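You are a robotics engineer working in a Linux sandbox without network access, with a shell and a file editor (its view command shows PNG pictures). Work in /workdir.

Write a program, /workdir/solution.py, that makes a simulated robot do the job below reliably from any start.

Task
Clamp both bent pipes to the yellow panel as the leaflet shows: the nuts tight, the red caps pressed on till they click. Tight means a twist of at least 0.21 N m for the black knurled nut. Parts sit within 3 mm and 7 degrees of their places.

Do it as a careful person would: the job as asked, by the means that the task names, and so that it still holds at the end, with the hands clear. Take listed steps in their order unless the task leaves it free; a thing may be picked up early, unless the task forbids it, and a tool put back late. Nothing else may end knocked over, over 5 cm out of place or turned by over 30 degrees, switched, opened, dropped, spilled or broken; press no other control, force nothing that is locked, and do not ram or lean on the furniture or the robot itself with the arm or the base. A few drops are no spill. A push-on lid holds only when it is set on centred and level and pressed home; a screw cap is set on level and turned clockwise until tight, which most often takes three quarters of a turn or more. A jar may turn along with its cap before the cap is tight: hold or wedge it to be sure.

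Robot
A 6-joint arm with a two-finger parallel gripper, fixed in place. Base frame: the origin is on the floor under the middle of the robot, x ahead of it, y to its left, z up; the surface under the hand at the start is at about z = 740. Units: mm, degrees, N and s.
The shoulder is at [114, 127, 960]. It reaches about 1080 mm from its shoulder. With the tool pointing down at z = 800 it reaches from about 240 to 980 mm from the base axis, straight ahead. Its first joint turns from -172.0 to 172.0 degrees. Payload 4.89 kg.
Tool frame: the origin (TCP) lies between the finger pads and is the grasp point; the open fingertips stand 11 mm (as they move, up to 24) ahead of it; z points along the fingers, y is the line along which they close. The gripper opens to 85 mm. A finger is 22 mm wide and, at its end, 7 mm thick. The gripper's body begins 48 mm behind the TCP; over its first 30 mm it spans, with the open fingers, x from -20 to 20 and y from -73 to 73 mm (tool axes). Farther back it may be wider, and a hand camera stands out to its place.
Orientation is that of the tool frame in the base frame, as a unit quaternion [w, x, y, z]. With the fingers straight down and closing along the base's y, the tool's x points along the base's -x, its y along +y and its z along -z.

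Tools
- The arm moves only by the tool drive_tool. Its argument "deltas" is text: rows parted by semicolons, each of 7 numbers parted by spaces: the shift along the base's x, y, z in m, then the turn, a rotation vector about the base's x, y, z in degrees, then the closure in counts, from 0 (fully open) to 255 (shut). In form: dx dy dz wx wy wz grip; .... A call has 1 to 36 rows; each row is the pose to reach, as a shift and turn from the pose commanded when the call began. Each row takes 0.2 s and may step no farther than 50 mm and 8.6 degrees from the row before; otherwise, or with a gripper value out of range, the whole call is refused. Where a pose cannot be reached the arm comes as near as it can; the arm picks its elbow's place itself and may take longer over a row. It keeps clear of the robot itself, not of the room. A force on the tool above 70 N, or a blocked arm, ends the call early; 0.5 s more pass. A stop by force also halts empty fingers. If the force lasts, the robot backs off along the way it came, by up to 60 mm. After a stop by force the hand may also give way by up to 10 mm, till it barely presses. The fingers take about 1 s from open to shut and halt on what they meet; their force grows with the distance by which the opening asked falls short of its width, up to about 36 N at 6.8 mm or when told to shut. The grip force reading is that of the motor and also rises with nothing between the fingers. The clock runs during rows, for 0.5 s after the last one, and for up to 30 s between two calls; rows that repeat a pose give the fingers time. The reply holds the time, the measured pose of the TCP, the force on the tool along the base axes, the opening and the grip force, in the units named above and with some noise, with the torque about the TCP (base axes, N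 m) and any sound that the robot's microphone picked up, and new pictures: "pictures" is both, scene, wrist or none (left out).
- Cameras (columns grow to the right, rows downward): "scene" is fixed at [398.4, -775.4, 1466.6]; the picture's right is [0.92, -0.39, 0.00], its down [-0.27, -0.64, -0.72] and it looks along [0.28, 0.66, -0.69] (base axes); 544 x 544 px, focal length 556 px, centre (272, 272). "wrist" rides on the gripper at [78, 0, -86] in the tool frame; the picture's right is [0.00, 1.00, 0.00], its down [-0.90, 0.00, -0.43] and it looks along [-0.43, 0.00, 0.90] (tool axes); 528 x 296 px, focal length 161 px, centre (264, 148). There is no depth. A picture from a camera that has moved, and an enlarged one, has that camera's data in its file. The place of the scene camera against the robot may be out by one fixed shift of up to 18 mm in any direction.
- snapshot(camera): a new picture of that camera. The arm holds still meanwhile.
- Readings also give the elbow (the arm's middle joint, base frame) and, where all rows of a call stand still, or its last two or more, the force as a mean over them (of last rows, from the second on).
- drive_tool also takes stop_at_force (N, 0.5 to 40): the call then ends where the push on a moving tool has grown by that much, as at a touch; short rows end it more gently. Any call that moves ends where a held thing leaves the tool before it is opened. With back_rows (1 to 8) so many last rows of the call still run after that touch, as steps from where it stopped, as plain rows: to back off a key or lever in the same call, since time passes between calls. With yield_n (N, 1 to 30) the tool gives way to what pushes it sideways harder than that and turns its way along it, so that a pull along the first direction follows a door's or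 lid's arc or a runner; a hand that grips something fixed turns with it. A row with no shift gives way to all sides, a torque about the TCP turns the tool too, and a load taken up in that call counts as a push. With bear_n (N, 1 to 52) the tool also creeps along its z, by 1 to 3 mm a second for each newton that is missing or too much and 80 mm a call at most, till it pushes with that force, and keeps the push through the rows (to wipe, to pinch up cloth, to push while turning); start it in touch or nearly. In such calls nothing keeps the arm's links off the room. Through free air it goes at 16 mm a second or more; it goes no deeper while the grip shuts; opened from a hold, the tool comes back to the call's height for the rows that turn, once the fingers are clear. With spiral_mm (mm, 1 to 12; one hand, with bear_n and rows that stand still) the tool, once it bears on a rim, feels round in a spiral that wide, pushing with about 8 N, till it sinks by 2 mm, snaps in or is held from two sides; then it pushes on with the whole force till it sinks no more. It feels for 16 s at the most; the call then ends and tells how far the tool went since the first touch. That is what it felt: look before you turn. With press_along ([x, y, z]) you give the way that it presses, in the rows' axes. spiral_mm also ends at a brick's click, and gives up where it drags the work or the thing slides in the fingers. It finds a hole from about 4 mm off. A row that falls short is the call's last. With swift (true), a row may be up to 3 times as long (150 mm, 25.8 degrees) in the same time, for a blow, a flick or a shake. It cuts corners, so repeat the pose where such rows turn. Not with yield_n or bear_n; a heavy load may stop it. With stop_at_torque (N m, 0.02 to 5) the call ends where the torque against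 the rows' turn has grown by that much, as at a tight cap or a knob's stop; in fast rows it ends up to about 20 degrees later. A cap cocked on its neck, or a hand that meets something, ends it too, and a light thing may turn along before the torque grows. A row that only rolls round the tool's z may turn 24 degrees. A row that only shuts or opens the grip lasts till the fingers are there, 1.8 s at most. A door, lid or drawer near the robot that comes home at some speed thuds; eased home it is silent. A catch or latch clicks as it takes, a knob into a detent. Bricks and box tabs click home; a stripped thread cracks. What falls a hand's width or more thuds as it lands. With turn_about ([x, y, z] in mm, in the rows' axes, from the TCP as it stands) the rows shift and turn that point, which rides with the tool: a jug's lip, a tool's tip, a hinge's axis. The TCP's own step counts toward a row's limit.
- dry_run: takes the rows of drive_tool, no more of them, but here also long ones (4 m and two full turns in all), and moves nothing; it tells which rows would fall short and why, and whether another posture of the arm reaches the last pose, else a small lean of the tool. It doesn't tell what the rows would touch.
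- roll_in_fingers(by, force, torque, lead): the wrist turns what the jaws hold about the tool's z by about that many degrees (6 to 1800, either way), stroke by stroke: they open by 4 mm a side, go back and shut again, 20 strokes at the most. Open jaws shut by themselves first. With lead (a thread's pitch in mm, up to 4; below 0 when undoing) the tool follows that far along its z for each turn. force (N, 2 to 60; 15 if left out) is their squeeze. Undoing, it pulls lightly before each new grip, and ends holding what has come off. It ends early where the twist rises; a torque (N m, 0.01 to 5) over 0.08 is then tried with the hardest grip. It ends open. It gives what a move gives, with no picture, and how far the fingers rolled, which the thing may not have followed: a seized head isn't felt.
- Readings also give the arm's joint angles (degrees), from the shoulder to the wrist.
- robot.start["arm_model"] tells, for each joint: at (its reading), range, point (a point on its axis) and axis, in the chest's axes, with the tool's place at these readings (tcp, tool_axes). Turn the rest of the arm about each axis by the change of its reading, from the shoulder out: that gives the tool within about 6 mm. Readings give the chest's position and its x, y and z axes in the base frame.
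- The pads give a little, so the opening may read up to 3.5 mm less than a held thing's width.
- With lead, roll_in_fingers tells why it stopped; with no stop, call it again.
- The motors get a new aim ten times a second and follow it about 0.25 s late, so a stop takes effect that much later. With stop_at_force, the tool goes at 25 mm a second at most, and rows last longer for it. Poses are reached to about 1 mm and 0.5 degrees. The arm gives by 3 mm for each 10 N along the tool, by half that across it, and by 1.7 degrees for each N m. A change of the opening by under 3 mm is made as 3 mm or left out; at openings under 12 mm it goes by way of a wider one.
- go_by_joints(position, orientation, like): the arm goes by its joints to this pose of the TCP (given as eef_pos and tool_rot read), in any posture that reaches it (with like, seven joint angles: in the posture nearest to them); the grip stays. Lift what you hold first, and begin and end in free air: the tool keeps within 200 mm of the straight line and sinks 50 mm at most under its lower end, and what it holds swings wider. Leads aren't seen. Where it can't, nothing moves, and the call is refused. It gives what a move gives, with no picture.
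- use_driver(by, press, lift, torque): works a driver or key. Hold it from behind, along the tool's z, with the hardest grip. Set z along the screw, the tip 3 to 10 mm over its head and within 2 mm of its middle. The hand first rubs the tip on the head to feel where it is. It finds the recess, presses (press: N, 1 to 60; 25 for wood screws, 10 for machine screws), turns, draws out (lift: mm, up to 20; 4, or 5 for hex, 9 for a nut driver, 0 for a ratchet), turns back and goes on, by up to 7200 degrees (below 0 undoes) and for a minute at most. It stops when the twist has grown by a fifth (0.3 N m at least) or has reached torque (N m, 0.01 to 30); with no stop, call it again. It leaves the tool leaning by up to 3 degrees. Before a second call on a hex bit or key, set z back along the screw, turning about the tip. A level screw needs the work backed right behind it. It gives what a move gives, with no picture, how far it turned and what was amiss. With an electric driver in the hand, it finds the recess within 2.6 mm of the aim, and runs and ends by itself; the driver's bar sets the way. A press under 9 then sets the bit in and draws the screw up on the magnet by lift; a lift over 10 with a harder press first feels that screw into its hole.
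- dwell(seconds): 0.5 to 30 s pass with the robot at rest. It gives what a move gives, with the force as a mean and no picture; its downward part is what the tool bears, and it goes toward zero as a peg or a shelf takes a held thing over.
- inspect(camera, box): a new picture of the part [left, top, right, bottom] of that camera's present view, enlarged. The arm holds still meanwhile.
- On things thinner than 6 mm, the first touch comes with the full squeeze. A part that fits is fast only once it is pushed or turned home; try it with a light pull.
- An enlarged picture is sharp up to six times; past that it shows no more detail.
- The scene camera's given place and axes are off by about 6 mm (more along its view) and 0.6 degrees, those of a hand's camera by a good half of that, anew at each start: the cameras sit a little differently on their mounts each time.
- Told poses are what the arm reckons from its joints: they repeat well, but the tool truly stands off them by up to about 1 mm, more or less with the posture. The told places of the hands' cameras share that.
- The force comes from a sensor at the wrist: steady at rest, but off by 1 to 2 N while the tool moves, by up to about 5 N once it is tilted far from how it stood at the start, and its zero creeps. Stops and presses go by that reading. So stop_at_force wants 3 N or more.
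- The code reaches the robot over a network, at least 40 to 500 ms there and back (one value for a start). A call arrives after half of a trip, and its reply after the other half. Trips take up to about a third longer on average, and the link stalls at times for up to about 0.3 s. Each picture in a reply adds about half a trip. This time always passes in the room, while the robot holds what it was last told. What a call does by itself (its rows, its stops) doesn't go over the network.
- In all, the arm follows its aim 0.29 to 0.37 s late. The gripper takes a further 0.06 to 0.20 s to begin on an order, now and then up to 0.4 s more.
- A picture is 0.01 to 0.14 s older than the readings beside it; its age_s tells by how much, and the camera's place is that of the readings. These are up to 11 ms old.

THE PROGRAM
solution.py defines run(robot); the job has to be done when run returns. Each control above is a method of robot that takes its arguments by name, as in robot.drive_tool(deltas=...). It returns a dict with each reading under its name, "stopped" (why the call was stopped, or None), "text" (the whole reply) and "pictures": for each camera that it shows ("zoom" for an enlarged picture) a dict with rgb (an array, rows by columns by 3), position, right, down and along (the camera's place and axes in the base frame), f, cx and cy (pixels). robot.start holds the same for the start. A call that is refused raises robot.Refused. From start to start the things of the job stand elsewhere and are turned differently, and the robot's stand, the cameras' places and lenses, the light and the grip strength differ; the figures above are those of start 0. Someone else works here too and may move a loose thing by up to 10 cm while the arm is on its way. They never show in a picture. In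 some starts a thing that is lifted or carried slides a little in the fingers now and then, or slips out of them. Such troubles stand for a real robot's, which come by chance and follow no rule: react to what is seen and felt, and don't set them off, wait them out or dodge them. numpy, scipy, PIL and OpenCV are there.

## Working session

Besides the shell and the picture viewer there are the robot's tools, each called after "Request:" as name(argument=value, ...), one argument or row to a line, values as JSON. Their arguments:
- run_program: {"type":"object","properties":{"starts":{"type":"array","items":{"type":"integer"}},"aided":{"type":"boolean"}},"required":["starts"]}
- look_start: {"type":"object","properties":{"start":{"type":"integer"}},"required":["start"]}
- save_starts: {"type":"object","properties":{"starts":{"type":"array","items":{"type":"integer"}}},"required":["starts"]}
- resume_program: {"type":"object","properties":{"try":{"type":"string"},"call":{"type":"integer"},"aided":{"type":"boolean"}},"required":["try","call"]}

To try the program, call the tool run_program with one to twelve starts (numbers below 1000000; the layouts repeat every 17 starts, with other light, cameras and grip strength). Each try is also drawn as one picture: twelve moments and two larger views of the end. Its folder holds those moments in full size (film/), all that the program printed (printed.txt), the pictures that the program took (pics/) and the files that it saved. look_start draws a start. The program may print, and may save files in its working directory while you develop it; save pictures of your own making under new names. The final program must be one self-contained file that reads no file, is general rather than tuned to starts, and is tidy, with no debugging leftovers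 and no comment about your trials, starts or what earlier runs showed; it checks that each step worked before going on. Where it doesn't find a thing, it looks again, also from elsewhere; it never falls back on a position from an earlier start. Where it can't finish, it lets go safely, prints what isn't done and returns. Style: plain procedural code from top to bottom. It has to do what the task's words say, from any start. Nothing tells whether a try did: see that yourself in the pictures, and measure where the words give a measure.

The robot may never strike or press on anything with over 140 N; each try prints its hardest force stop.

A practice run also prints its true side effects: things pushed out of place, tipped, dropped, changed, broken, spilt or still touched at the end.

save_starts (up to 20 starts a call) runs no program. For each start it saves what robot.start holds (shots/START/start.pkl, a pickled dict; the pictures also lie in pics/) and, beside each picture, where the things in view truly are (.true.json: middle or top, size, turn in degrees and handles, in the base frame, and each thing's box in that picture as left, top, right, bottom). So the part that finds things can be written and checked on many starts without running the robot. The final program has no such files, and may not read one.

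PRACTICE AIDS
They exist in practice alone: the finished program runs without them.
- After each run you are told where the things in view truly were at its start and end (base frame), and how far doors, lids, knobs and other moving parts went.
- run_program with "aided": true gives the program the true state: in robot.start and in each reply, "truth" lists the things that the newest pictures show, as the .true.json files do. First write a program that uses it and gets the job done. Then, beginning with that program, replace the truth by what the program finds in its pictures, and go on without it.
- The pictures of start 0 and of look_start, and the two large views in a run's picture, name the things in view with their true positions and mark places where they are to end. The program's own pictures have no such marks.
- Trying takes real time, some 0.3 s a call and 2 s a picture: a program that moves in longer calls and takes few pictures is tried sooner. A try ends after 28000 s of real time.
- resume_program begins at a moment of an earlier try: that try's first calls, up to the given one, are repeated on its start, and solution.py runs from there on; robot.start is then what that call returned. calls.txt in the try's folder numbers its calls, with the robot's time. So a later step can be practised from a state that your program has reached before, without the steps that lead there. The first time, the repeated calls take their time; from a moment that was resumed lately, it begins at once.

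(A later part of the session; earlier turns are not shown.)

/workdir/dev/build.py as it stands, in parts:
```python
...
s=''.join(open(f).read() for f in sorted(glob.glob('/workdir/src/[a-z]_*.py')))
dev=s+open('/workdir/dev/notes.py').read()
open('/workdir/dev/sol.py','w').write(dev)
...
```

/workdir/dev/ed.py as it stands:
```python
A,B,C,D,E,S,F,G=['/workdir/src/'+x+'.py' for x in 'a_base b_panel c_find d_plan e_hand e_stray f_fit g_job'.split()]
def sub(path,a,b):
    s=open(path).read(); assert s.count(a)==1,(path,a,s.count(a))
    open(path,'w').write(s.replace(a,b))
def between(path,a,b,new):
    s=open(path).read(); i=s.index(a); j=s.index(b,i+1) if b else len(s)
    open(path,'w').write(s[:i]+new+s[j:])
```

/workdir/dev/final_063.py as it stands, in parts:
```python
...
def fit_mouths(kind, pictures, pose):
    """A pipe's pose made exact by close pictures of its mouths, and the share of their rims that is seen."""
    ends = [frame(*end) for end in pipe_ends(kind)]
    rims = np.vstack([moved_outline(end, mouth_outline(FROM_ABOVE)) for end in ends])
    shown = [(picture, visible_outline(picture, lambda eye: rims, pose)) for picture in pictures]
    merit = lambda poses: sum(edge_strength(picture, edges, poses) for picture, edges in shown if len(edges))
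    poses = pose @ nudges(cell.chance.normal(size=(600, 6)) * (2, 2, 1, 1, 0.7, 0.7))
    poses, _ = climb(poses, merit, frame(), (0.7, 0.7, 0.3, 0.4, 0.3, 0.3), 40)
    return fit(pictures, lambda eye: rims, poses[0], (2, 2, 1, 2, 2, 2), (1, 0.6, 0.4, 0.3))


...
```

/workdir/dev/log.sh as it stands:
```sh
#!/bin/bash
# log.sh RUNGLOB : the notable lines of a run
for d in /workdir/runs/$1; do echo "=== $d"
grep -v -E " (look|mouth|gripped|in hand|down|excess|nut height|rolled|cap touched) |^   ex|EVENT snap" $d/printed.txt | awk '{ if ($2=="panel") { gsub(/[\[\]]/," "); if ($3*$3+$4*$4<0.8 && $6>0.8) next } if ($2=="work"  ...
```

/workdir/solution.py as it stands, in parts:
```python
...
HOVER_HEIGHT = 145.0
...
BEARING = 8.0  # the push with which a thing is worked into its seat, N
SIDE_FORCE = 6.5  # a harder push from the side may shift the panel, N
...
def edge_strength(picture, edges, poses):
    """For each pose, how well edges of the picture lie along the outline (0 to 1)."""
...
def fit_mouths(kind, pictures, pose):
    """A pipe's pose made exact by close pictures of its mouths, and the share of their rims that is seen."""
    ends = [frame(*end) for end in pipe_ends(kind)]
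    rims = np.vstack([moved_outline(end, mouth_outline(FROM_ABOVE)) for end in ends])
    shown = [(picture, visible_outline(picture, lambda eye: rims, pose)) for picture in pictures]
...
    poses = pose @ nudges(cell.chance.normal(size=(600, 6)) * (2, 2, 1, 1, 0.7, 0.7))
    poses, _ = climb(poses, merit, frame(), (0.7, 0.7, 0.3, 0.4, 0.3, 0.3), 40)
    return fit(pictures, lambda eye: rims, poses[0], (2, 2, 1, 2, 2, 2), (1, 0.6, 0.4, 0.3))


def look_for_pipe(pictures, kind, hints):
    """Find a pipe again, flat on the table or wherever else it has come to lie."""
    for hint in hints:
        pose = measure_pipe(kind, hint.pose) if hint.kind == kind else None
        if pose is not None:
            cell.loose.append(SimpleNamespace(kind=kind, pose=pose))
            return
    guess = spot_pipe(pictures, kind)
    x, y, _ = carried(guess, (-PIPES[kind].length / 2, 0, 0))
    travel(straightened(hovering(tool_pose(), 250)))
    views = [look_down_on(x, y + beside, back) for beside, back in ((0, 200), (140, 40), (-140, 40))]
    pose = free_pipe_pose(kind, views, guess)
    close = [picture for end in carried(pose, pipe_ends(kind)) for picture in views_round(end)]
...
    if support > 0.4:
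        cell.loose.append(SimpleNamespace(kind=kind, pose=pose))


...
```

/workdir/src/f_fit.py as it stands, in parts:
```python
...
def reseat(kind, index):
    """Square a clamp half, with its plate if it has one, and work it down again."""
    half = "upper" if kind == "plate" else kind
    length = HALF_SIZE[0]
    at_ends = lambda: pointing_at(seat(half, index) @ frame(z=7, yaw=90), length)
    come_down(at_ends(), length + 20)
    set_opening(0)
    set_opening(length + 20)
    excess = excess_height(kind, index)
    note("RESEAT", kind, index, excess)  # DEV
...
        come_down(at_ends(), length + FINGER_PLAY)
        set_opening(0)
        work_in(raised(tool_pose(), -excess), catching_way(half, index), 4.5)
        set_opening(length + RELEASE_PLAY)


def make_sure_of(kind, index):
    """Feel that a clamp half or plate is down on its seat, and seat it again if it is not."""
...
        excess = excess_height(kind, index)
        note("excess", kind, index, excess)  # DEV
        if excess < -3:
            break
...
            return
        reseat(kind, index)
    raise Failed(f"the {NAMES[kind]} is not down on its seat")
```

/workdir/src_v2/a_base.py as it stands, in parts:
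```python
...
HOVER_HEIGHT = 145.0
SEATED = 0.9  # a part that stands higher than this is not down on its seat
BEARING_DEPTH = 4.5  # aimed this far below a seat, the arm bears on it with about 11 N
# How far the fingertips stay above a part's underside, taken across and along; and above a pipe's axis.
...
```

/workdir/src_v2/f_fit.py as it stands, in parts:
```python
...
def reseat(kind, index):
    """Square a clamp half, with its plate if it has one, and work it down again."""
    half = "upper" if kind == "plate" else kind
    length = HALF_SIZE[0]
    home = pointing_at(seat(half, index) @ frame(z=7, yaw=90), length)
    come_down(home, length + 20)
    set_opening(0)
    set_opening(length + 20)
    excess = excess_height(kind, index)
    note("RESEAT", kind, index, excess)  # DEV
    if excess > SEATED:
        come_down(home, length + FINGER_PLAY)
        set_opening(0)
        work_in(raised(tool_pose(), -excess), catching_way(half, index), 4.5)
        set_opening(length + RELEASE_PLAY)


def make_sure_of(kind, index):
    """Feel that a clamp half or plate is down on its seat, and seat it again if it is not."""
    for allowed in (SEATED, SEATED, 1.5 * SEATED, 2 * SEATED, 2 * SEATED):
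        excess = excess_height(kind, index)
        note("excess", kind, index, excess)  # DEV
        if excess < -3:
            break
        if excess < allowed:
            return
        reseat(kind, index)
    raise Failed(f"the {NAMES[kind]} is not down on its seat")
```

```bash
cd /workdir && python3 dev/build.py final; dev/log.sh '064_start56' 220; grep -h "excess\|nut height\|RESEAT" runs/064_start56/printed.txt | awk '{if($2=="excess") printf "%s%s %s; ",substr($3,1,1),$4,$5; else if($2=="RESEAT") printf "RS %s; ",$5; else printf "N%s %s; ",$4,$5}'; grep -h "twist\|rolled" runs/064_start56/printed.txt | cut -c1-230
```

```text
=== /workdir/runs/064_start56
  20.0 all sides 0.99 
  50.6 found ['cap', 'cap', 'cap', 'cap', 'inner', 'lower', 'lower', 'lower', 'nut', 'nut', 'nut', 'outer', 'plate', 'plate', 'plate', 'upper', 'upper', 'upper'] [ 767.94 -177.88  752.44] 0.07 
== STEP 21 lower 2 t=50.6
== STEP 20 lower 0 t=106.0
== STEP 19 lower 1 t=162.0
== STEP 18 outer 0 t=217.4
 272.7 pipe lies outer [ 1.06  0.55 -0.21  0.55  0.42 -0.68] 3.16 -0.39 
 329.3 work in True -3.60 3.1(6) 3.1 3.0 3.1 3.9 R(-3,9) 4.0 4.0 3.9 3.1 2.3 1.5 0.0 end 0.0 
== STEP 17 inner 0 t=367.8
 445.4 pipe lies inner [-0.53  0.77 -0.01  0.77 -0.27  1.27] 2.43 0.23 
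 478.8 work in True 3.60 3.0(7) 2.4 1.5 -0.3 end -0.3 
== STEP 16 outer 0 t=518.3
== STEP 15 upper 2 t=568.3
 616.0 work in True 1.20 2.9(6) 1.1 1.0 1.0 R(-12,10) 0.9 0.9 0.9 1.9 R(2,9) 2.0 1.3 1.3 R(-7,9) 0.7 end 0.6 
== STEP 14 upper 0 t=638.4
== STEP 13 upper 1 t=690.4
== STEP 12 plate 2 t=746.4
 780.9 blocked 6.40 
 780.9 FETCH FAILED plate 3 True 
 815.8 examined plate 3.96 [-188.21 -182.56  -11.89] [0.   0.01 1.  ] [n026]
 815.8 STOCK [] [] 
== STEP 11 plate 0 t=861.4
== STEP 10 plate 1 t=926.1
== STEP 9 nut 2 t=989.2
1289.7 twist 0.29 0.03 [0.   0.16 0.21 0.21 0.21 0.23 0.25 0.26 0.29 0.28 0.21 0.22 0.18 0.19 0.18 0.14 0.13 0.12 0.08 0.13 0.19 0.24 0.27 0.28 0.27] 26.50 
== STEP 8 nut 0 t=1291.0
1335.1 EVENT thud None [ 721.  -117.9  885.3] 54.70 
1335.1 DROPPED nut [-46.76  60.   132.86] 
1337.3 PUT BACK False 
1372.5 examined nut 1.51 [-80.02  14.43   7.1 ] [-0.95 -0.    0.31] [n036]
1372.5 examined nut 1.47 [-78.25   4.39  12.32] [-0.94 -0.    0.35] [n037]
1372.5 examined nut 1.52 [-78.53   6.78  11.81] [-0.94 -0.    0.35] [n038]
1398.0 examined nut 2.59 [-24.03  29.28  -0.46] [-0.01  0.01  1.  ] [n039]
1398.0 examined nut 2.70 [-23.9   29.37  -0.38] [-0.02 -0.    1.  ] [n040]
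1398.0 examined nut 2.69 [-24.    29.28  -0.42] [-0.01  0.01  1.  ] [n041]
1398.0 STOCK [] ['nut'] 
1398.0 RIGHT nut [-0.02 -0.    1.  ] 25.90 30.00 4.65 4.81 [0. 0. 1.] [ 608.26 -608.01  740.44] 
1479.7 examined nut 2.63 [-159.16 -429.64  -12.38] [-0.01 -0.    1.  ] [n042]
1479.7 examined nut 2.62 [-159.18 -429.59  -12.39] [-0.   -0.01  1.  ] [n043]
1479.7 examined nut 2.63 [-159.11 -429.61  -12.39] [-0.01 -0.01  1.  ] [n044]
1479.7 STOCK [] [] 
1770.0 twist 0.30 0.07 [0.   0.03 0.04 0.08 0.13 0.16 0.18 0.25 0.26 0.26 0.3 ] 26.40 
== STEP 7 nut 1 t=1771.4
2049.8 twist 0.33 0.05 [0.   0.12 0.04 0.06 0.09 0.14 0.16 0.23 0.26 0.33] 26.60 
== STEP 6 nut 2 t=2051.2
2105.9 twist 0.29 0.06 [0.   0.11 0.11 0.05 0.06 0.1  0.13 0.17 0.19 0.29 0.23 0.21 0.22 0.21 0.19 0.17 0.15 0.13 0.12 0.09 0.13 0.2  0.24 0.25 0.25] 26.80 
== STEP 5 nut 0 t=2107.4
2146.2 twist 0.30 0.05 [0.   0.13 0.11 0.06 0.07 0.09 0.14 0.16 0.22 0.24 0.3 ] 27.00 
== STEP 4 cap 0 t=2147.4
2181.5 EVENT thud None [ 675.3 -170.4  885. ] 45.40 
2181.5 DROPPED cap [-92.42   7.51 132.56] 
2183.2 PUT BACK False 
2217.6 examined cap 3.11 [-149.12 -166.7    -0.87] [ 0.69  0.72 -0.02] [n051]
2217.6 STOCK [] ['cap'] 
2217.6 RIGHT cap [0.69 0.72 0.  ] 21.50 20.70 0.18 0.18 [1. 0. 0.] [614.16  52.08 750.79] 
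2287.6 examined cap 3.29 [-153.85  227.23   -0.89] [ 1.    0.02 -0.03] [n052]
2287.6 STOCK [] ['cap'] 
2287.6 RIGHT cap [ 1.    0.02 -0.  ] 51.40 20.70 64.81 25.19 [0. 0. 1.] [607.66  52.08 740.44] 
2361.4 examined cap 3.68 [-159.54  229.74  -11.44] [-0.   -0.01  1.  ] [n053]
2361.4 STOCK [] [] 
2393.3 EVENT thud None [ 715.7 -156.7  885.6] 46.10 
2393.3 DROPPED cap [-51.95  21.37 133.16] 
2395.1 PUT BACK False 
2430.3 examined cap 3.18 [-77.86  25.38   0.49] [ 0.   -0.01  1.  ] [n056]
2430.3 STOCK [] ['cap'] 
2430.3 RIGHT cap [ 0.   -0.01  1.  ] 28.50 20.70 12.65 12.17 [0. 0. 1.] [ 682.73 -413.08  740.44] 
2501.3 examined cap 3.70 [ -84.77 -234.79  -11.42] [-0.01 -0.    1.  ] [n057]
2501.3 STOCK [] [] 
2552.5 cap pressed -0.16 1 [-4.3, 2.0, 18.0] 
== STEP 3 cap 1 t=2556.5
2582.8 EVENT thud None [ 667.9 -294.3  885.8] 45.40 
2582.8 DROPPED cap [ -99.99 -116.26  133.36] 
2584.3 PUT BACK False 
2618.7 examined cap 3.61 [ -77.9  -134.39    0.39] [0.   0.01 1.  ] [n063]
2618.7 STOCK [] ['cap'] 
2618.7 RIGHT cap [0.   0.01 1.  ] 27.69 20.70 11.37 11.69 [0. 0. 1.] [ 682.95 -413.03  740.44] 
2687.9 examined cap 3.70 [ -85.52 -235.32  -11.55] [-0. -0.  1.] [n064]
2687.9 STOCK [] [] 
2729.2 spiral [-2.92  2.59 -0.09] [-4.3, 7.5, 2.0] it sank and bears again, or is held from two sides 
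2749.3 cap pressed -0.16 1 [-2.9, 2.6, 13.5] 
== STEP 2 cap 2 t=2753.2
2757.4 panel  -2.07  1.84  -0.78 0.95 
2809.7 cap pressed -0.36 1 [-6.1, 2.4, 27.5] 
== STEP 1 cap 3 t=2813.6
2844.3 EVENT thud None [ 688.1 -344.5  885.9] 45.40 
2844.3 DROPPED cap [ -74.85 -169.02  133.46] 
2845.9 PUT BACK False 
2880.2 examined cap 3.11 [ -64.61 -276.86   -0.59] [-0.19  0.98 -0.05] [n073]
2880.2 STOCK [] ['cap'] 
2880.2 RIGHT cap [-0.19  0.98  0.  ] 46.44 20.70 26.37 63.63 [0. 0. 1.] [698.48  69.42 740.44] 
2959.5 examined cap 3.70 [-70.01 244.54 -11.44] [-0.01 -0.01  1.  ] [n074]
2959.5 STOCK [] [] 
3012.4 cap pressed 0.04 1 [-1.4, 2.1, 23.7] 
Both pipes are clamped, the nuts are tight and the caps have clicked.
3016.3 PUT BACK False 
l2 -0.47; l0 -0.67; l1 -0.57; u2 -0.17; u0 -0.37; u1 -0.17; u2 -0.37; p2 0.43; u0 -0.07; p0 0.33; u1 -0.27; p1 0.33; p2 0.43; N2 6.90; N2 -0.70; p0 0.33; p0 0.43; N0 7.00; N0 -0.80; p1 0.13; N1 6.90; N1 -0.70; N2 -0.60; N0 -0.60; 1134.0 rolled 1070.00 None None [ 0.3   0.53 -4.38] 
1208.4 rolled 1070.00 None None [ 0.1   0.53 -3.38] 
1233.7 rolled 50.00 the twist at the wrist rose to the torque asked for None [ 0.2   0.33 -0.08] 
1289.7 twist 0.29 0.03 [0.   0.16 0.21 0.21 0.21 0.23 0.25 0.26 0.29 0.28 0.21 0.22 0.18 0.19 0.18 0.14 0.13 0.12 0.08 0.13 0.19 0.24 0.27 0.28 0.27] 26.50 
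1627.8 rolled 980.00 None None [ 0.41  0.58 -2.18] 
1697.2 rolled 980.00 None None [ 0.41  0.38 -2.18] 
1729.4 rolled 221.00 the twist at the wrist rose to the torque asked for None [ 0.51  0.48 -0.38] 
1770.0 twist 0.30 0.07 [0.   0.03 0.04 0.08 0.13 0.16 0.18 0.25 0.26 0.26 0.3 ] 26.40 
1909.7 rolled 990.00 None None [ 0.12  0.35 -2.68] 
1978.7 rolled 990.00 None None [-0.08  0.05 -1.48] 
2010.4 rolled 191.00 the twist at the wrist rose to the torque asked for None [ 0.62 -0.25 -0.78] 
2049.8 twist 0.33 0.05 [0.   0.12 0.04 0.06 0.09 0.14 0.16 0.23 0.26 0.33] 26.60 
2105.9 twist 0.29 0.06 [0.   0.11 0.11 0.05 0.06 0.1  0.13 0.17 0.19 0.29 0.23 0.21 0.22 0.21 0.19 0.17 0.15 0.13 0.12 0.09 0.13 0.2  0.24 0.25 0.25] 26.80 
2146.2 twist 0.30 0.05 [0.   0.13 0.11 0.06 0.07 0.09 0.14 0.16 0.22 0.24 0.3 ] 27.00 
```

```bash
cd /workdir && cat > /tmp/e10.py <<'EOF'
import sys; sys.path.insert(0,'/workdir/dev')
from ed import *
sub(A,'''SEATED = 0.9  # a part that stands higher than this is not down on its seat
''','''SEATED = {"lower": 0.5, "upper": 0.5, "plate": 0.9}  # a part that feels higher than this is not down on its seat
''')
sub(F,'    if excess > SEATED:\n','    if excess > SEATED[kind]:\n')
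sub(F,'''    for allowed in (SEATED, SEATED, 1.5 * SEATED, 2 * SEATED, 2 * SEATED):
''','''    for allowance in (0.0, 0.0, 0.4, 0.8, 1.2):
''')
sub(F,'        if excess < allowed:\n','        if excess < SEATED[kind] + allowance:\n')
sub(S,'''    pose, support = fit_mouths(kind, close, pose)
''','''    pose, support = fit_mouths(kind, close, pose) if close else (pose, 0.0)
''')
sub(S,'''    merit = lambda poses: sum(edge_strength(picture, edges, poses) for picture, edges in shown if len(edges))
''','''    merit = lambda poses: sum((edge_strength(picture, edges, poses) for picture, edges in shown if len(edges)),
                              np.zeros(len(poses)))
''')
EOF
grep -c 'SEATED\[kind\]' src/f_fit.py; python3 /tmp/e10.py && python3 dev/build.py final && python3 -c "import ast;ast.parse(open('solution.py').read())" && grep -n "SEATED\|DEV\|note(\|dump\|open(" solution.py; awk 'length>120' solution.py | wc -l; wc -l solution.py; grep -n "#" solution.py | grep -v -- "-----" | cut -c1-170
```

```text
0
72:SEATED = {"lower": 0.5, "upper": 0.5, "plate": 0.9}  # a part that feels higher than this is not down on its seat
1981:    if excess > SEATED[kind]:
1994:        if excess < SEATED[kind] + allowance:
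0
2197 solution.py
19:TABLE_EXTENT = ((-250.0, 380.0), (-610.0, 610.0))  # the part that is searched, from the panel's middle
23:# The panel. Its frame lies in the middle of its top, x towards the pipes' bow.
25:STUDS = [(-13.0, 80.0, 90.0), (-13.0, -80.0, 90.0), (70.3, 0.0, 0.0)]  # x, y, turn of the clamp
31:# The parts. Each one's frame lies in the middle of its underside as it is to be fitted.
35:NUT_BOSS = (8.0, 6.5)  # the radius and the height of the boss under the knurled rim
44:BENEATH = {"plate": "upper", "nut": "plate"}  # what has to be down on its seat before a part goes on
51:TWIST_NEEDED, TWIST_WANTED = 0.23, 0.30  # N m; a weak grip slips on the knurl before the second
52:CAP_FORCE = 52.0  # the hardest push on a cap, N
54:# The pipes. Their frames lie on the tube's axis in the middle of the bow, x away from the ends.
59:BAND_RISE = 1.7  # the middle of the band that looks like steel lies this far above the axis
61:# The hand.
64:MOUNT_PLAY = (8, 8, 8, 0.8, 0.8, 0.8)  # how far the hand camera may sit off its told place
65:ABOVE_FINGERS = [114, 2, 414, 170]  # the part of the hand camera's picture that the fingers leave free
66:FROM_ABOVE = np.array([0.0, 0.0, 1000.0])  # an eye far over a thing
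69:FINGER_PLAY = 12.0  # how much wider than a thing the fingers come down
72:SEATED = {"lower": 0.5, "upper": 0.5, "plate": 0.9}  # a part that feels higher than this is not down on its seat
73:BEARING = 8.0  # the push with which a thing is worked into its seat, N
74:SIDE_FORCE = 6.5  # a harder push from the side may shift the panel, N
75:STIFFNESS = 2.5  # of arm and fingers together, N/mm
76:# How far the fingertips stay above a part's underside, taken across and along; and above a pipe's axis.
80:STEEPEST = np.cos(np.radians(65))  # of the leans with which a fallen part is turned over
81:LIKELY, SURE, CERTAIN = 1.8, 2.45, 3.0  # scores of a part that is made out where it has fallen
83:cell = SimpleNamespace()  # the robot, its last reading and what is known of the work place
391:# An outline is an array of rows: a point on an edge of the thing, and the edge's direction there.
```

```bash
cd /workdir && cp solution.py dev/final_065.py && md5sum solution.py
```

```text
07f5445500b89ec86c9d622ac5a635d9  solution.py
```

Request:
run_program(
  starts=[58,59,60,61],
)

```text
start 58: the program ran to its end; ended at 2140 s after 962 calls; force stops 0; side effects: none; picture: runs/065_start58/film.png
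truly, at the start (base frame, mm): 
truly, at the end (base frame, mm): green clamp shell middle [704.0, -159.0, 763.0], turned 90.0 degrees; green clamp shell middle [787.0, -79.0, 781.0], turned 0.0 degrees; steel cover plate middle [704.0, 1.0, 786.0], turned 89.0 degrees; green clamp shell middle [787.0, -79.0, 763.0], turned -180.0 degrees; green clamp shell middle [704.0, -159.0, 781.0], turned 90.0 degrees; steel cover plate middle [704.0, -159.0, 786.0], turned 90.0 degrees; green clamp shell middle [705.0, 1.0, 763.0], turned -90.0 degrees; green clamp shell middle [704.0, 1.0, 781.0], turned 90.0 degrees; steel cover plate middle [787.0, -79.0, 786.0], turned 0.0 degrees; large bent pipe middle [710.0, -79.0, 797.0], turned -90.0 degrees; small bent pipe middle [709.0, -79.0, 797.0], turned -90.0 degrees; black knurled nut middle [787.0, -79.0, 799.0], turned -4.0 degrees; black knurled nut middle [704.0, -159.0, 799.0], turned 113.0 degrees; black knurled nut middle [704.0, 1.0, 799.0], turned -170.0 degrees; red pipe cap middle [646.0, -14.0, 829.0], turned -50.0 degrees; red pipe cap middle [618.0, -174.0, 829.0], turned -91.0 degrees
Both pipes are clamped, the nuts are tight and the caps have clicked.

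start 59: the program ran to its end; ended at 2416 s after 977 calls; force stops 0; side effects: none; picture: runs/065_start59/film.png
truly, at the start (base frame, mm): 
truly, at the end (base frame, mm): green clamp shell middle [753.0, -50.0, 763.0], turned 90.0 degrees; green clamp shell middle [837.0, -129.0, 781.0], turned 0.0 degrees; steel cover plate middle [753.0, -49.0, 786.0], turned -90.0 degrees; green clamp shell middle [836.0, -129.0, 763.0], turned 0.0 degrees; green clamp shell middle [753.0, -50.0, 781.0], turned 90.0 degrees; steel cover plate middle [754.0, -209.0, 786.0], turned 90.0 degrees; green clamp shell middle [754.0, -210.0, 763.0], turned 90.0 degrees; green clamp shell middle [754.0, -210.0, 781.0], turned 90.0 degrees; steel cover plate middle [836.0, -129.0, 786.0], turned 0.0 degrees; large bent pipe middle [760.0, -130.0, 797.0], turned -90.0 degrees; small bent pipe middle [759.0, -130.0, 797.0], turned -90.0 degrees; black knurled nut middle [754.0, -209.0, 799.0], turned 66.0 degrees; black knurled nut middle [753.0, -49.0, 799.0], turned 22.0 degrees; black knurled nut middle [836.0, -129.0, 799.0], turned -115.0 degrees; red pipe cap middle [695.0, -195.0, 829.0], turned -176.0 degrees; red pipe cap middle [668.0, -224.0, 829.0], turned -172.0 degrees
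Both pipes are clamped, the nuts are tight and the caps have clicked.

start 60: the program ran to its end; ended at 2882 s after 1198 calls; force stops 0; side effects: none; picture: runs/065_start60/film.png
truly, at the start (base frame, mm): 
truly, at the end (base frame, mm): green clamp shell middle [705.0, -157.0, 763.0], turned -91.0 degrees; green clamp shell middle [789.0, -77.0, 781.0], turned -1.0 degrees; steel cover plate middle [789.0, -77.0, 786.0], turned -1.0 degrees; green clamp shell middle [706.0, 3.0, 763.0], turned 89.0 degrees; green clamp shell middle [705.0, 3.0, 781.0], turned 89.0 degrees; steel cover plate middle [705.0, 4.0, 786.0], turned 89.0 degrees; green clamp shell middle [789.0, -77.0, 763.0], turned -1.0 degrees; green clamp shell middle [705.0, -157.0, 781.0], turned 89.0 degrees; steel cover plate middle [705.0, -157.0, 786.0], turned 89.0 degrees; large bent pipe middle [713.0, -77.0, 797.0], turned -91.0 degrees; small bent pipe middle [711.0, -77.0, 797.0], turned -91.0 degrees; black knurled nut middle [788.0, -77.0, 799.0], turned -140.0 degrees; black knurled nut middle [706.0, 3.0, 799.0], turned -14.0 degrees; black knurled nut middle [705.0, -157.0, 799.0], turned -56.0 degrees; red pipe cap middle [620.0, -171.0, 829.0], turned -74.0 degrees; red pipe cap middle [647.0, -141.0, 829.0], turned 61.0 degrees
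Both pipes are clamped, the nuts are tight and the caps have clicked.

start 61: the program ran to its end; ended at 1988 s after 874 calls; force stops 0; side effects: none; picture: runs/065_start61/film.png
truly, at the start (base frame, mm): 
truly, at the end (base frame, mm): green clamp shell middle [702.0, 105.0, 763.0], turned 90.0 degrees; green clamp shell middle [702.0, -55.0, 781.0], turned 90.0 degrees; steel cover plate middle [785.0, 25.0, 786.0], turned 0.0 degrees; green clamp shell middle [785.0, 25.0, 763.0], turned -180.0 degrees; green clamp shell middle [702.0, 105.0, 781.0], turned -90.0 degrees; steel cover plate middle [702.0, -55.0, 786.0], turned 90.0 degrees; green clamp shell middle [702.0, -55.0, 763.0], turned 90.0 degrees; green clamp shell middle [785.0, 25.0, 781.0], turned 0.0 degrees; steel cover plate middle [702.0, 105.0, 786.0], turned -90.0 degrees; large bent pipe middle [709.0, 25.0, 797.0], turned -90.0 degrees; small bent pipe middle [707.0, 25.0, 797.0], turned -90.0 degrees; black knurled nut middle [701.0, -55.0, 799.0], turned -20.0 degrees; black knurled nut middle [784.0, 25.0, 799.0], turned -121.0 degrees; black knurled nut middle [701.0, 105.0, 799.0], turned -120.0 degrees; red pipe cap middle [617.0, -70.0, 829.0], turned 72.0 degrees; red pipe cap middle [644.0, -40.0, 829.0], turned 66.0 degrees
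Both pipes are clamped, the nuts are tight and the caps have clicked.
```

```bash
cd /workdir && md5sum solution.py dev/final_065.py && ls runs | tail -12 && ls runs/065_start58
```

```text
07f5445500b89ec86c9d622ac5a635d9  solution.py
07f5445500b89ec86c9d622ac5a635d9  dev/final_065.py
059_start43
060_start54
060_start55
061_start55
062_start55
063_start56
063_start57
064_start56
065_start58
065_start59
065_start60
065_start61
calls.txt
film
film.png
pics
printed.txt
solution.py
```

View /workdir/runs/065_start58/film.png

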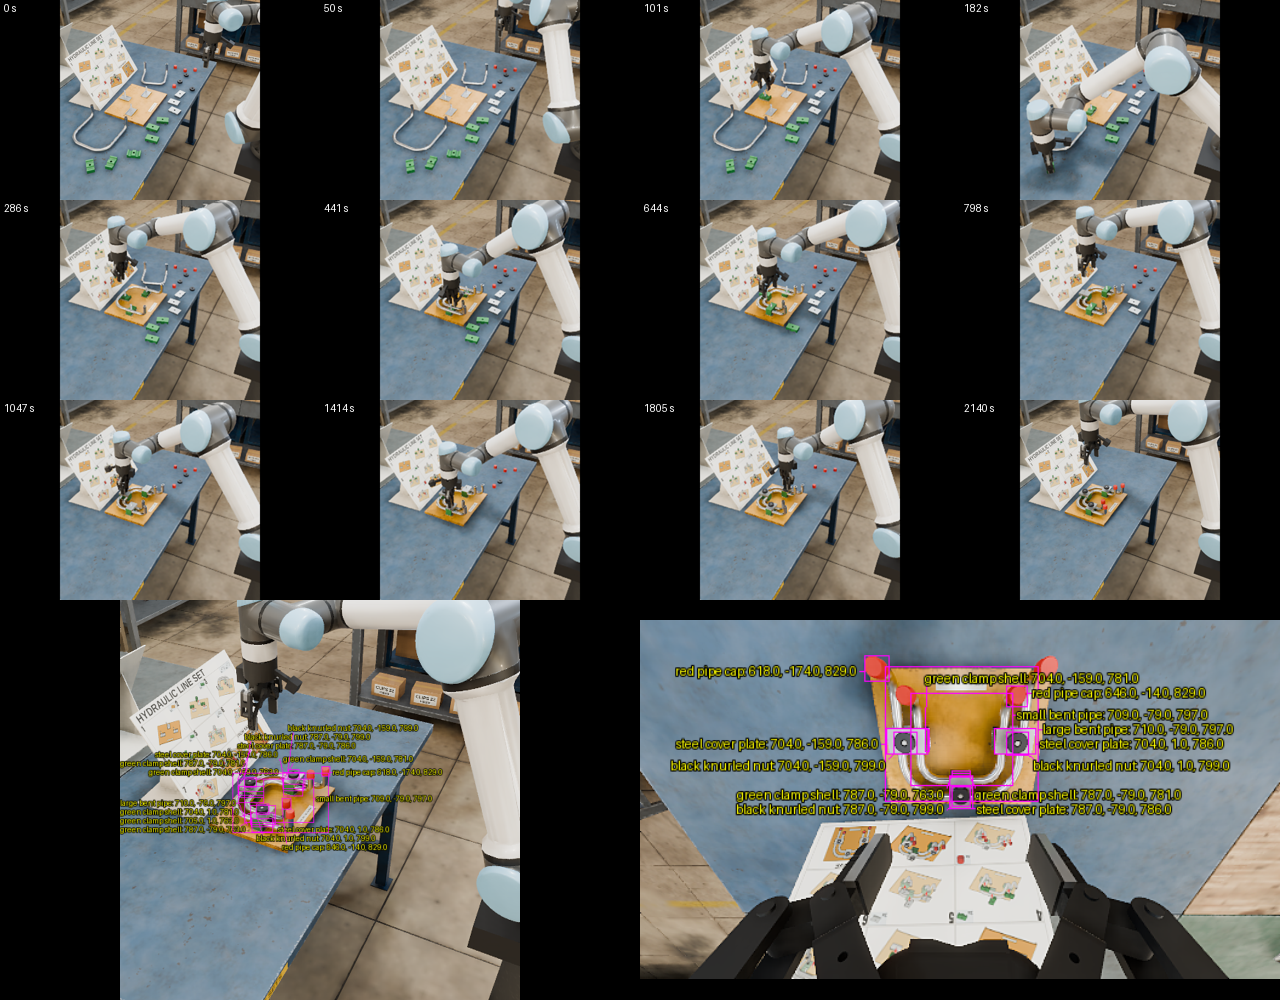

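View /workdir/runs/065_start59/film.png

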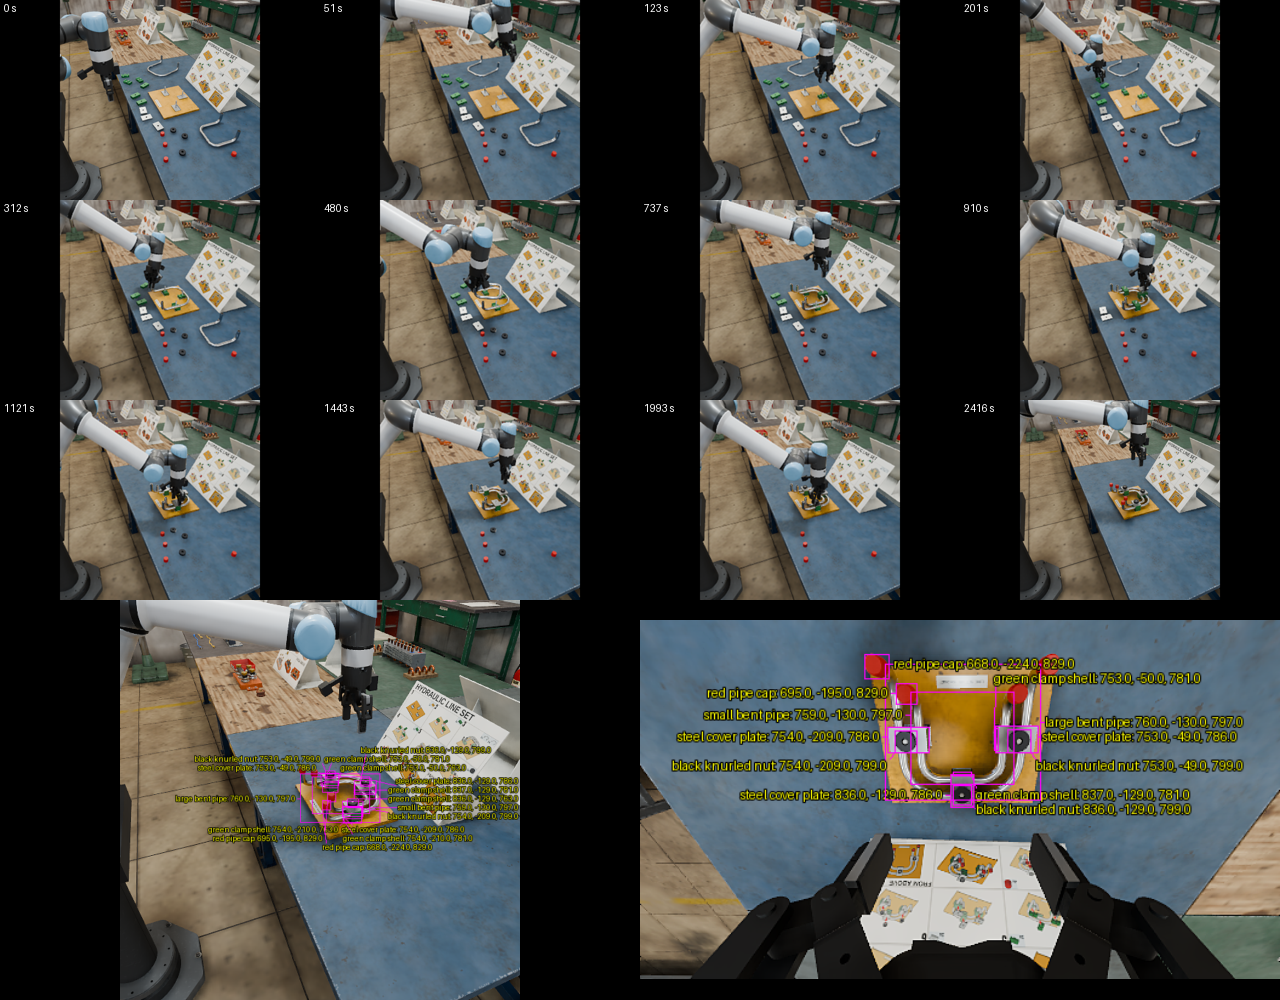

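View /workdir/runs/065_start60/film.png

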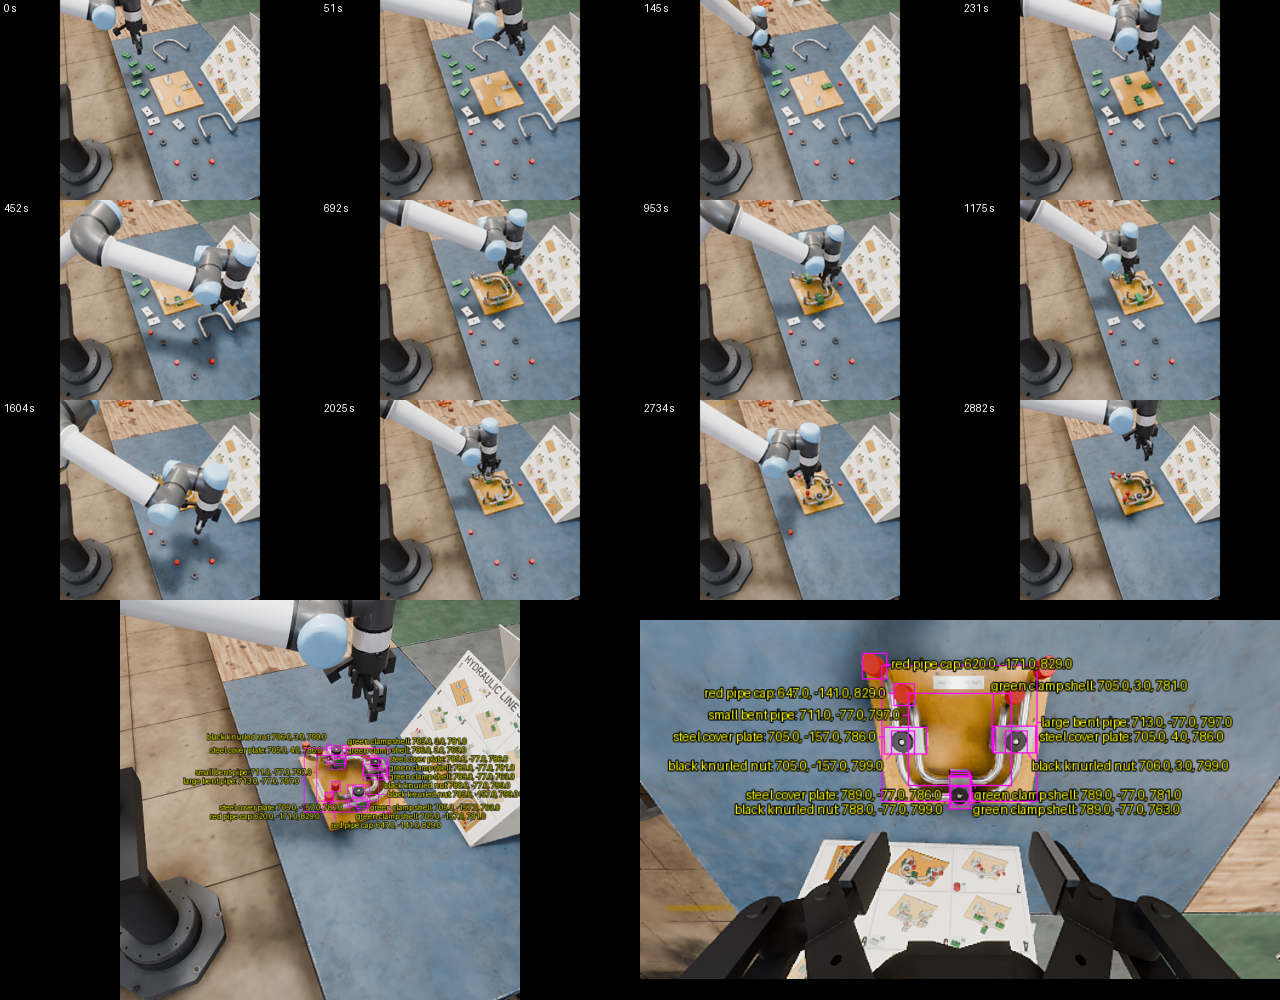

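View /workdir/runs/065_start61/film.png

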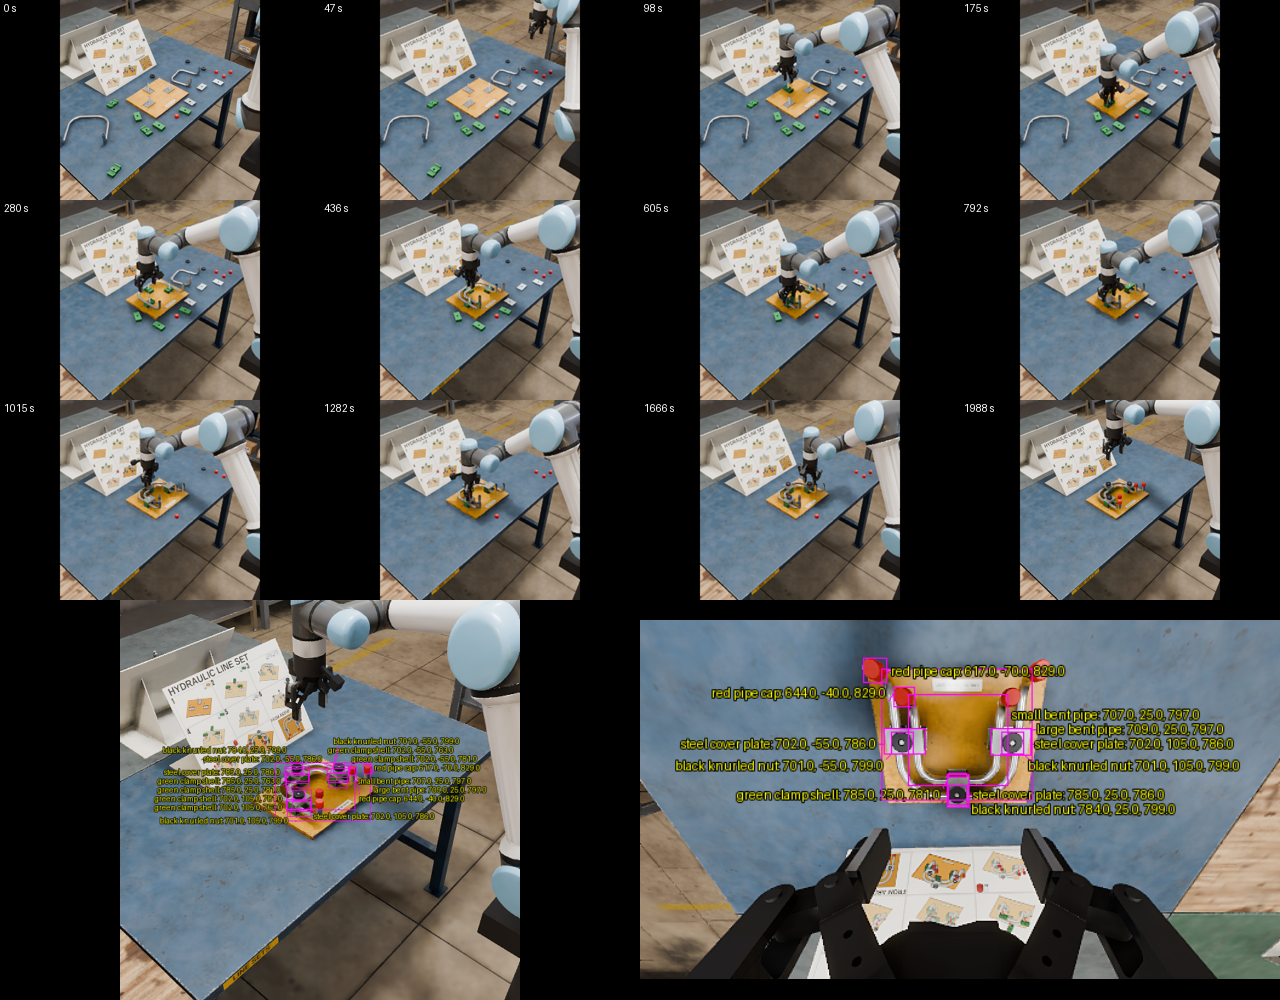

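```bash
cd /workdir && for s in 58 59 60 61; do echo == $s; cat runs/065_start$s/printed.txt | tail -20; grep -c . runs/065_start$s/calls.txt; done; head -5 runs/065_start60/calls.txt | cut -c1-200
```

```text
== 58
Both pipes are clamped, the nuts are tight and the caps have clicked.
962
== 59
Both pipes are clamped, the nuts are tight and the caps have clicked.
977
== 60
Both pipes are clamped, the nuts are tight and the caps have clicked.
1198
== 61
Both pipes are clamped, the nuts are tight and the caps have clicked.
874
1 2.5 s drive_tool
2 2.9 s snapshot
3 5.4 s drive_tool
4 5.7 s snapshot
5 9.5 s drive_tool
```

Request:
run_program(
  starts=[62,63,64],
)

```text
start 62: the program ran to its end; ended at 2506 s after 1033 calls; force stops 0; side effects: none; picture: runs/066_start62/film.png
truly, at the start (base frame, mm): 
truly, at the end (base frame, mm): green clamp shell middle [806.0, -48.0, 763.0], turned -90.0 degrees; green clamp shell middle [806.0, -48.0, 781.0], turned 90.0 degrees; steel cover plate middle [805.0, -208.0, 786.0], turned 90.0 degrees; green clamp shell middle [889.0, -128.0, 763.0], turned -180.0 degrees; green clamp shell middle [805.0, -208.0, 781.0], turned 90.0 degrees; steel cover plate middle [888.0, -128.0, 786.0], turned 0.0 degrees; green clamp shell middle [806.0, -208.0, 763.0], turned -90.0 degrees; green clamp shell middle [889.0, -128.0, 781.0], turned 0.0 degrees; steel cover plate middle [806.0, -48.0, 786.0], turned 90.0 degrees; large bent pipe middle [812.0, -128.0, 797.0], turned -90.0 degrees; small bent pipe middle [811.0, -128.0, 797.0], turned -90.0 degrees; black knurled nut middle [805.0, -48.0, 799.0], turned 45.0 degrees; black knurled nut middle [805.0, -208.0, 799.0], turned -36.0 degrees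; black knurled nut middle [888.0, -128.0, 799.0], turned -56.0 degrees; red pipe cap middle [748.0, -194.0, 829.0], turned -63.0 degrees; red pipe cap middle [721.0, -224.0, 829.0], turned -11.0 degrees
Both pipes are clamped, the nuts are tight and the caps have clicked.

start 63: the program ran to its end; ended at 2671 s after 1114 calls; force stops 0; side effects: none; picture: runs/066_start63/film.png
truly, at the start (base frame, mm): 
truly, at the end (base frame, mm): green clamp shell middle [850.0, 1.0, 763.0], turned 91.0 degrees; green clamp shell middle [935.0, -77.0, 781.0], turned 1.0 degrees; steel cover plate middle [934.0, -77.0, 786.0], turned 1.0 degrees; green clamp shell middle [935.0, -77.0, 763.0], turned -179.0 degrees; green clamp shell middle [853.0, -159.0, 781.0], turned 91.0 degrees; steel cover plate middle [854.0, -158.0, 786.0], turned 91.0 degrees; green clamp shell middle [854.0, -159.0, 763.0], turned -89.0 degrees; green clamp shell middle [850.0, 1.0, 781.0], turned 91.0 degrees; steel cover plate middle [850.0, 1.0, 786.0], turned -89.0 degrees; large bent pipe middle [859.0, -79.0, 797.0], turned -89.0 degrees; small bent pipe middle [858.0, -79.0, 797.0], turned -89.0 degrees; black knurled nut middle [935.0, -77.0, 799.0], turned -25.0 degrees; black knurled nut middle [854.0, -159.0, 799.0], turned 132.0 degrees; black knurled nut middle [850.0, 1.0, 799.0], turned -132.0 degrees; red pipe cap middle [769.0, -175.0, 829.0], turned -86.0 degrees; red pipe cap middle [796.0, -145.0, 829.0], turned -110.0 degrees
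Both pipes are clamped, the nuts are tight and the caps have clicked.

start 64: the program ran to its end; ended at 2415 s after 1067 calls; force stops 0; side effects: none; picture: runs/066_start64/film.png
truly, at the start (base frame, mm): 
truly, at the end (base frame, mm): green clamp shell middle [809.0, -294.0, 763.0], turned -88.0 degrees; green clamp shell middle [889.0, -210.0, 781.0], turned 2.0 degrees; steel cover plate middle [802.0, -134.0, 786.0], turned -87.0 degrees; green clamp shell middle [889.0, -210.0, 763.0], turned 2.0 degrees; green clamp shell middle [808.0, -294.0, 781.0], turned -88.0 degrees; steel cover plate middle [808.0, -294.0, 786.0], turned -88.0 degrees; green clamp shell middle [802.0, -134.0, 763.0], turned 92.0 degrees; green clamp shell middle [802.0, -134.0, 781.0], turned 92.0 degrees; steel cover plate middle [889.0, -210.0, 786.0], turned 2.0 degrees; large bent pipe middle [813.0, -214.0, 797.0], turned -88.0 degrees; small bent pipe middle [811.0, -214.0, 797.0], turned -88.0 degrees; black knurled nut middle [888.0, -210.0, 799.0], turned 12.0 degrees; black knurled nut middle [808.0, -294.0, 799.0], turned -129.0 degrees; black knurled nut middle [802.0, -134.0, 799.0], turned -123.0 degrees; red pipe cap middle [745.0, -151.0, 829.0], turned 156.0 degrees; red pipe cap middle [725.0, -312.0, 829.0], turned 12.0 degrees
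Both pipes are clamped, the nuts are tight and the caps have clicked.
```

```bash
cd /workdir && md5sum solution.py dev/final_065.py && ls runs | tail -5
```

```text
07f5445500b89ec86c9d622ac5a635d9  solution.py
07f5445500b89ec86c9d622ac5a635d9  dev/final_065.py
065_start60
065_start61
066_start62
066_start63
066_start64
```

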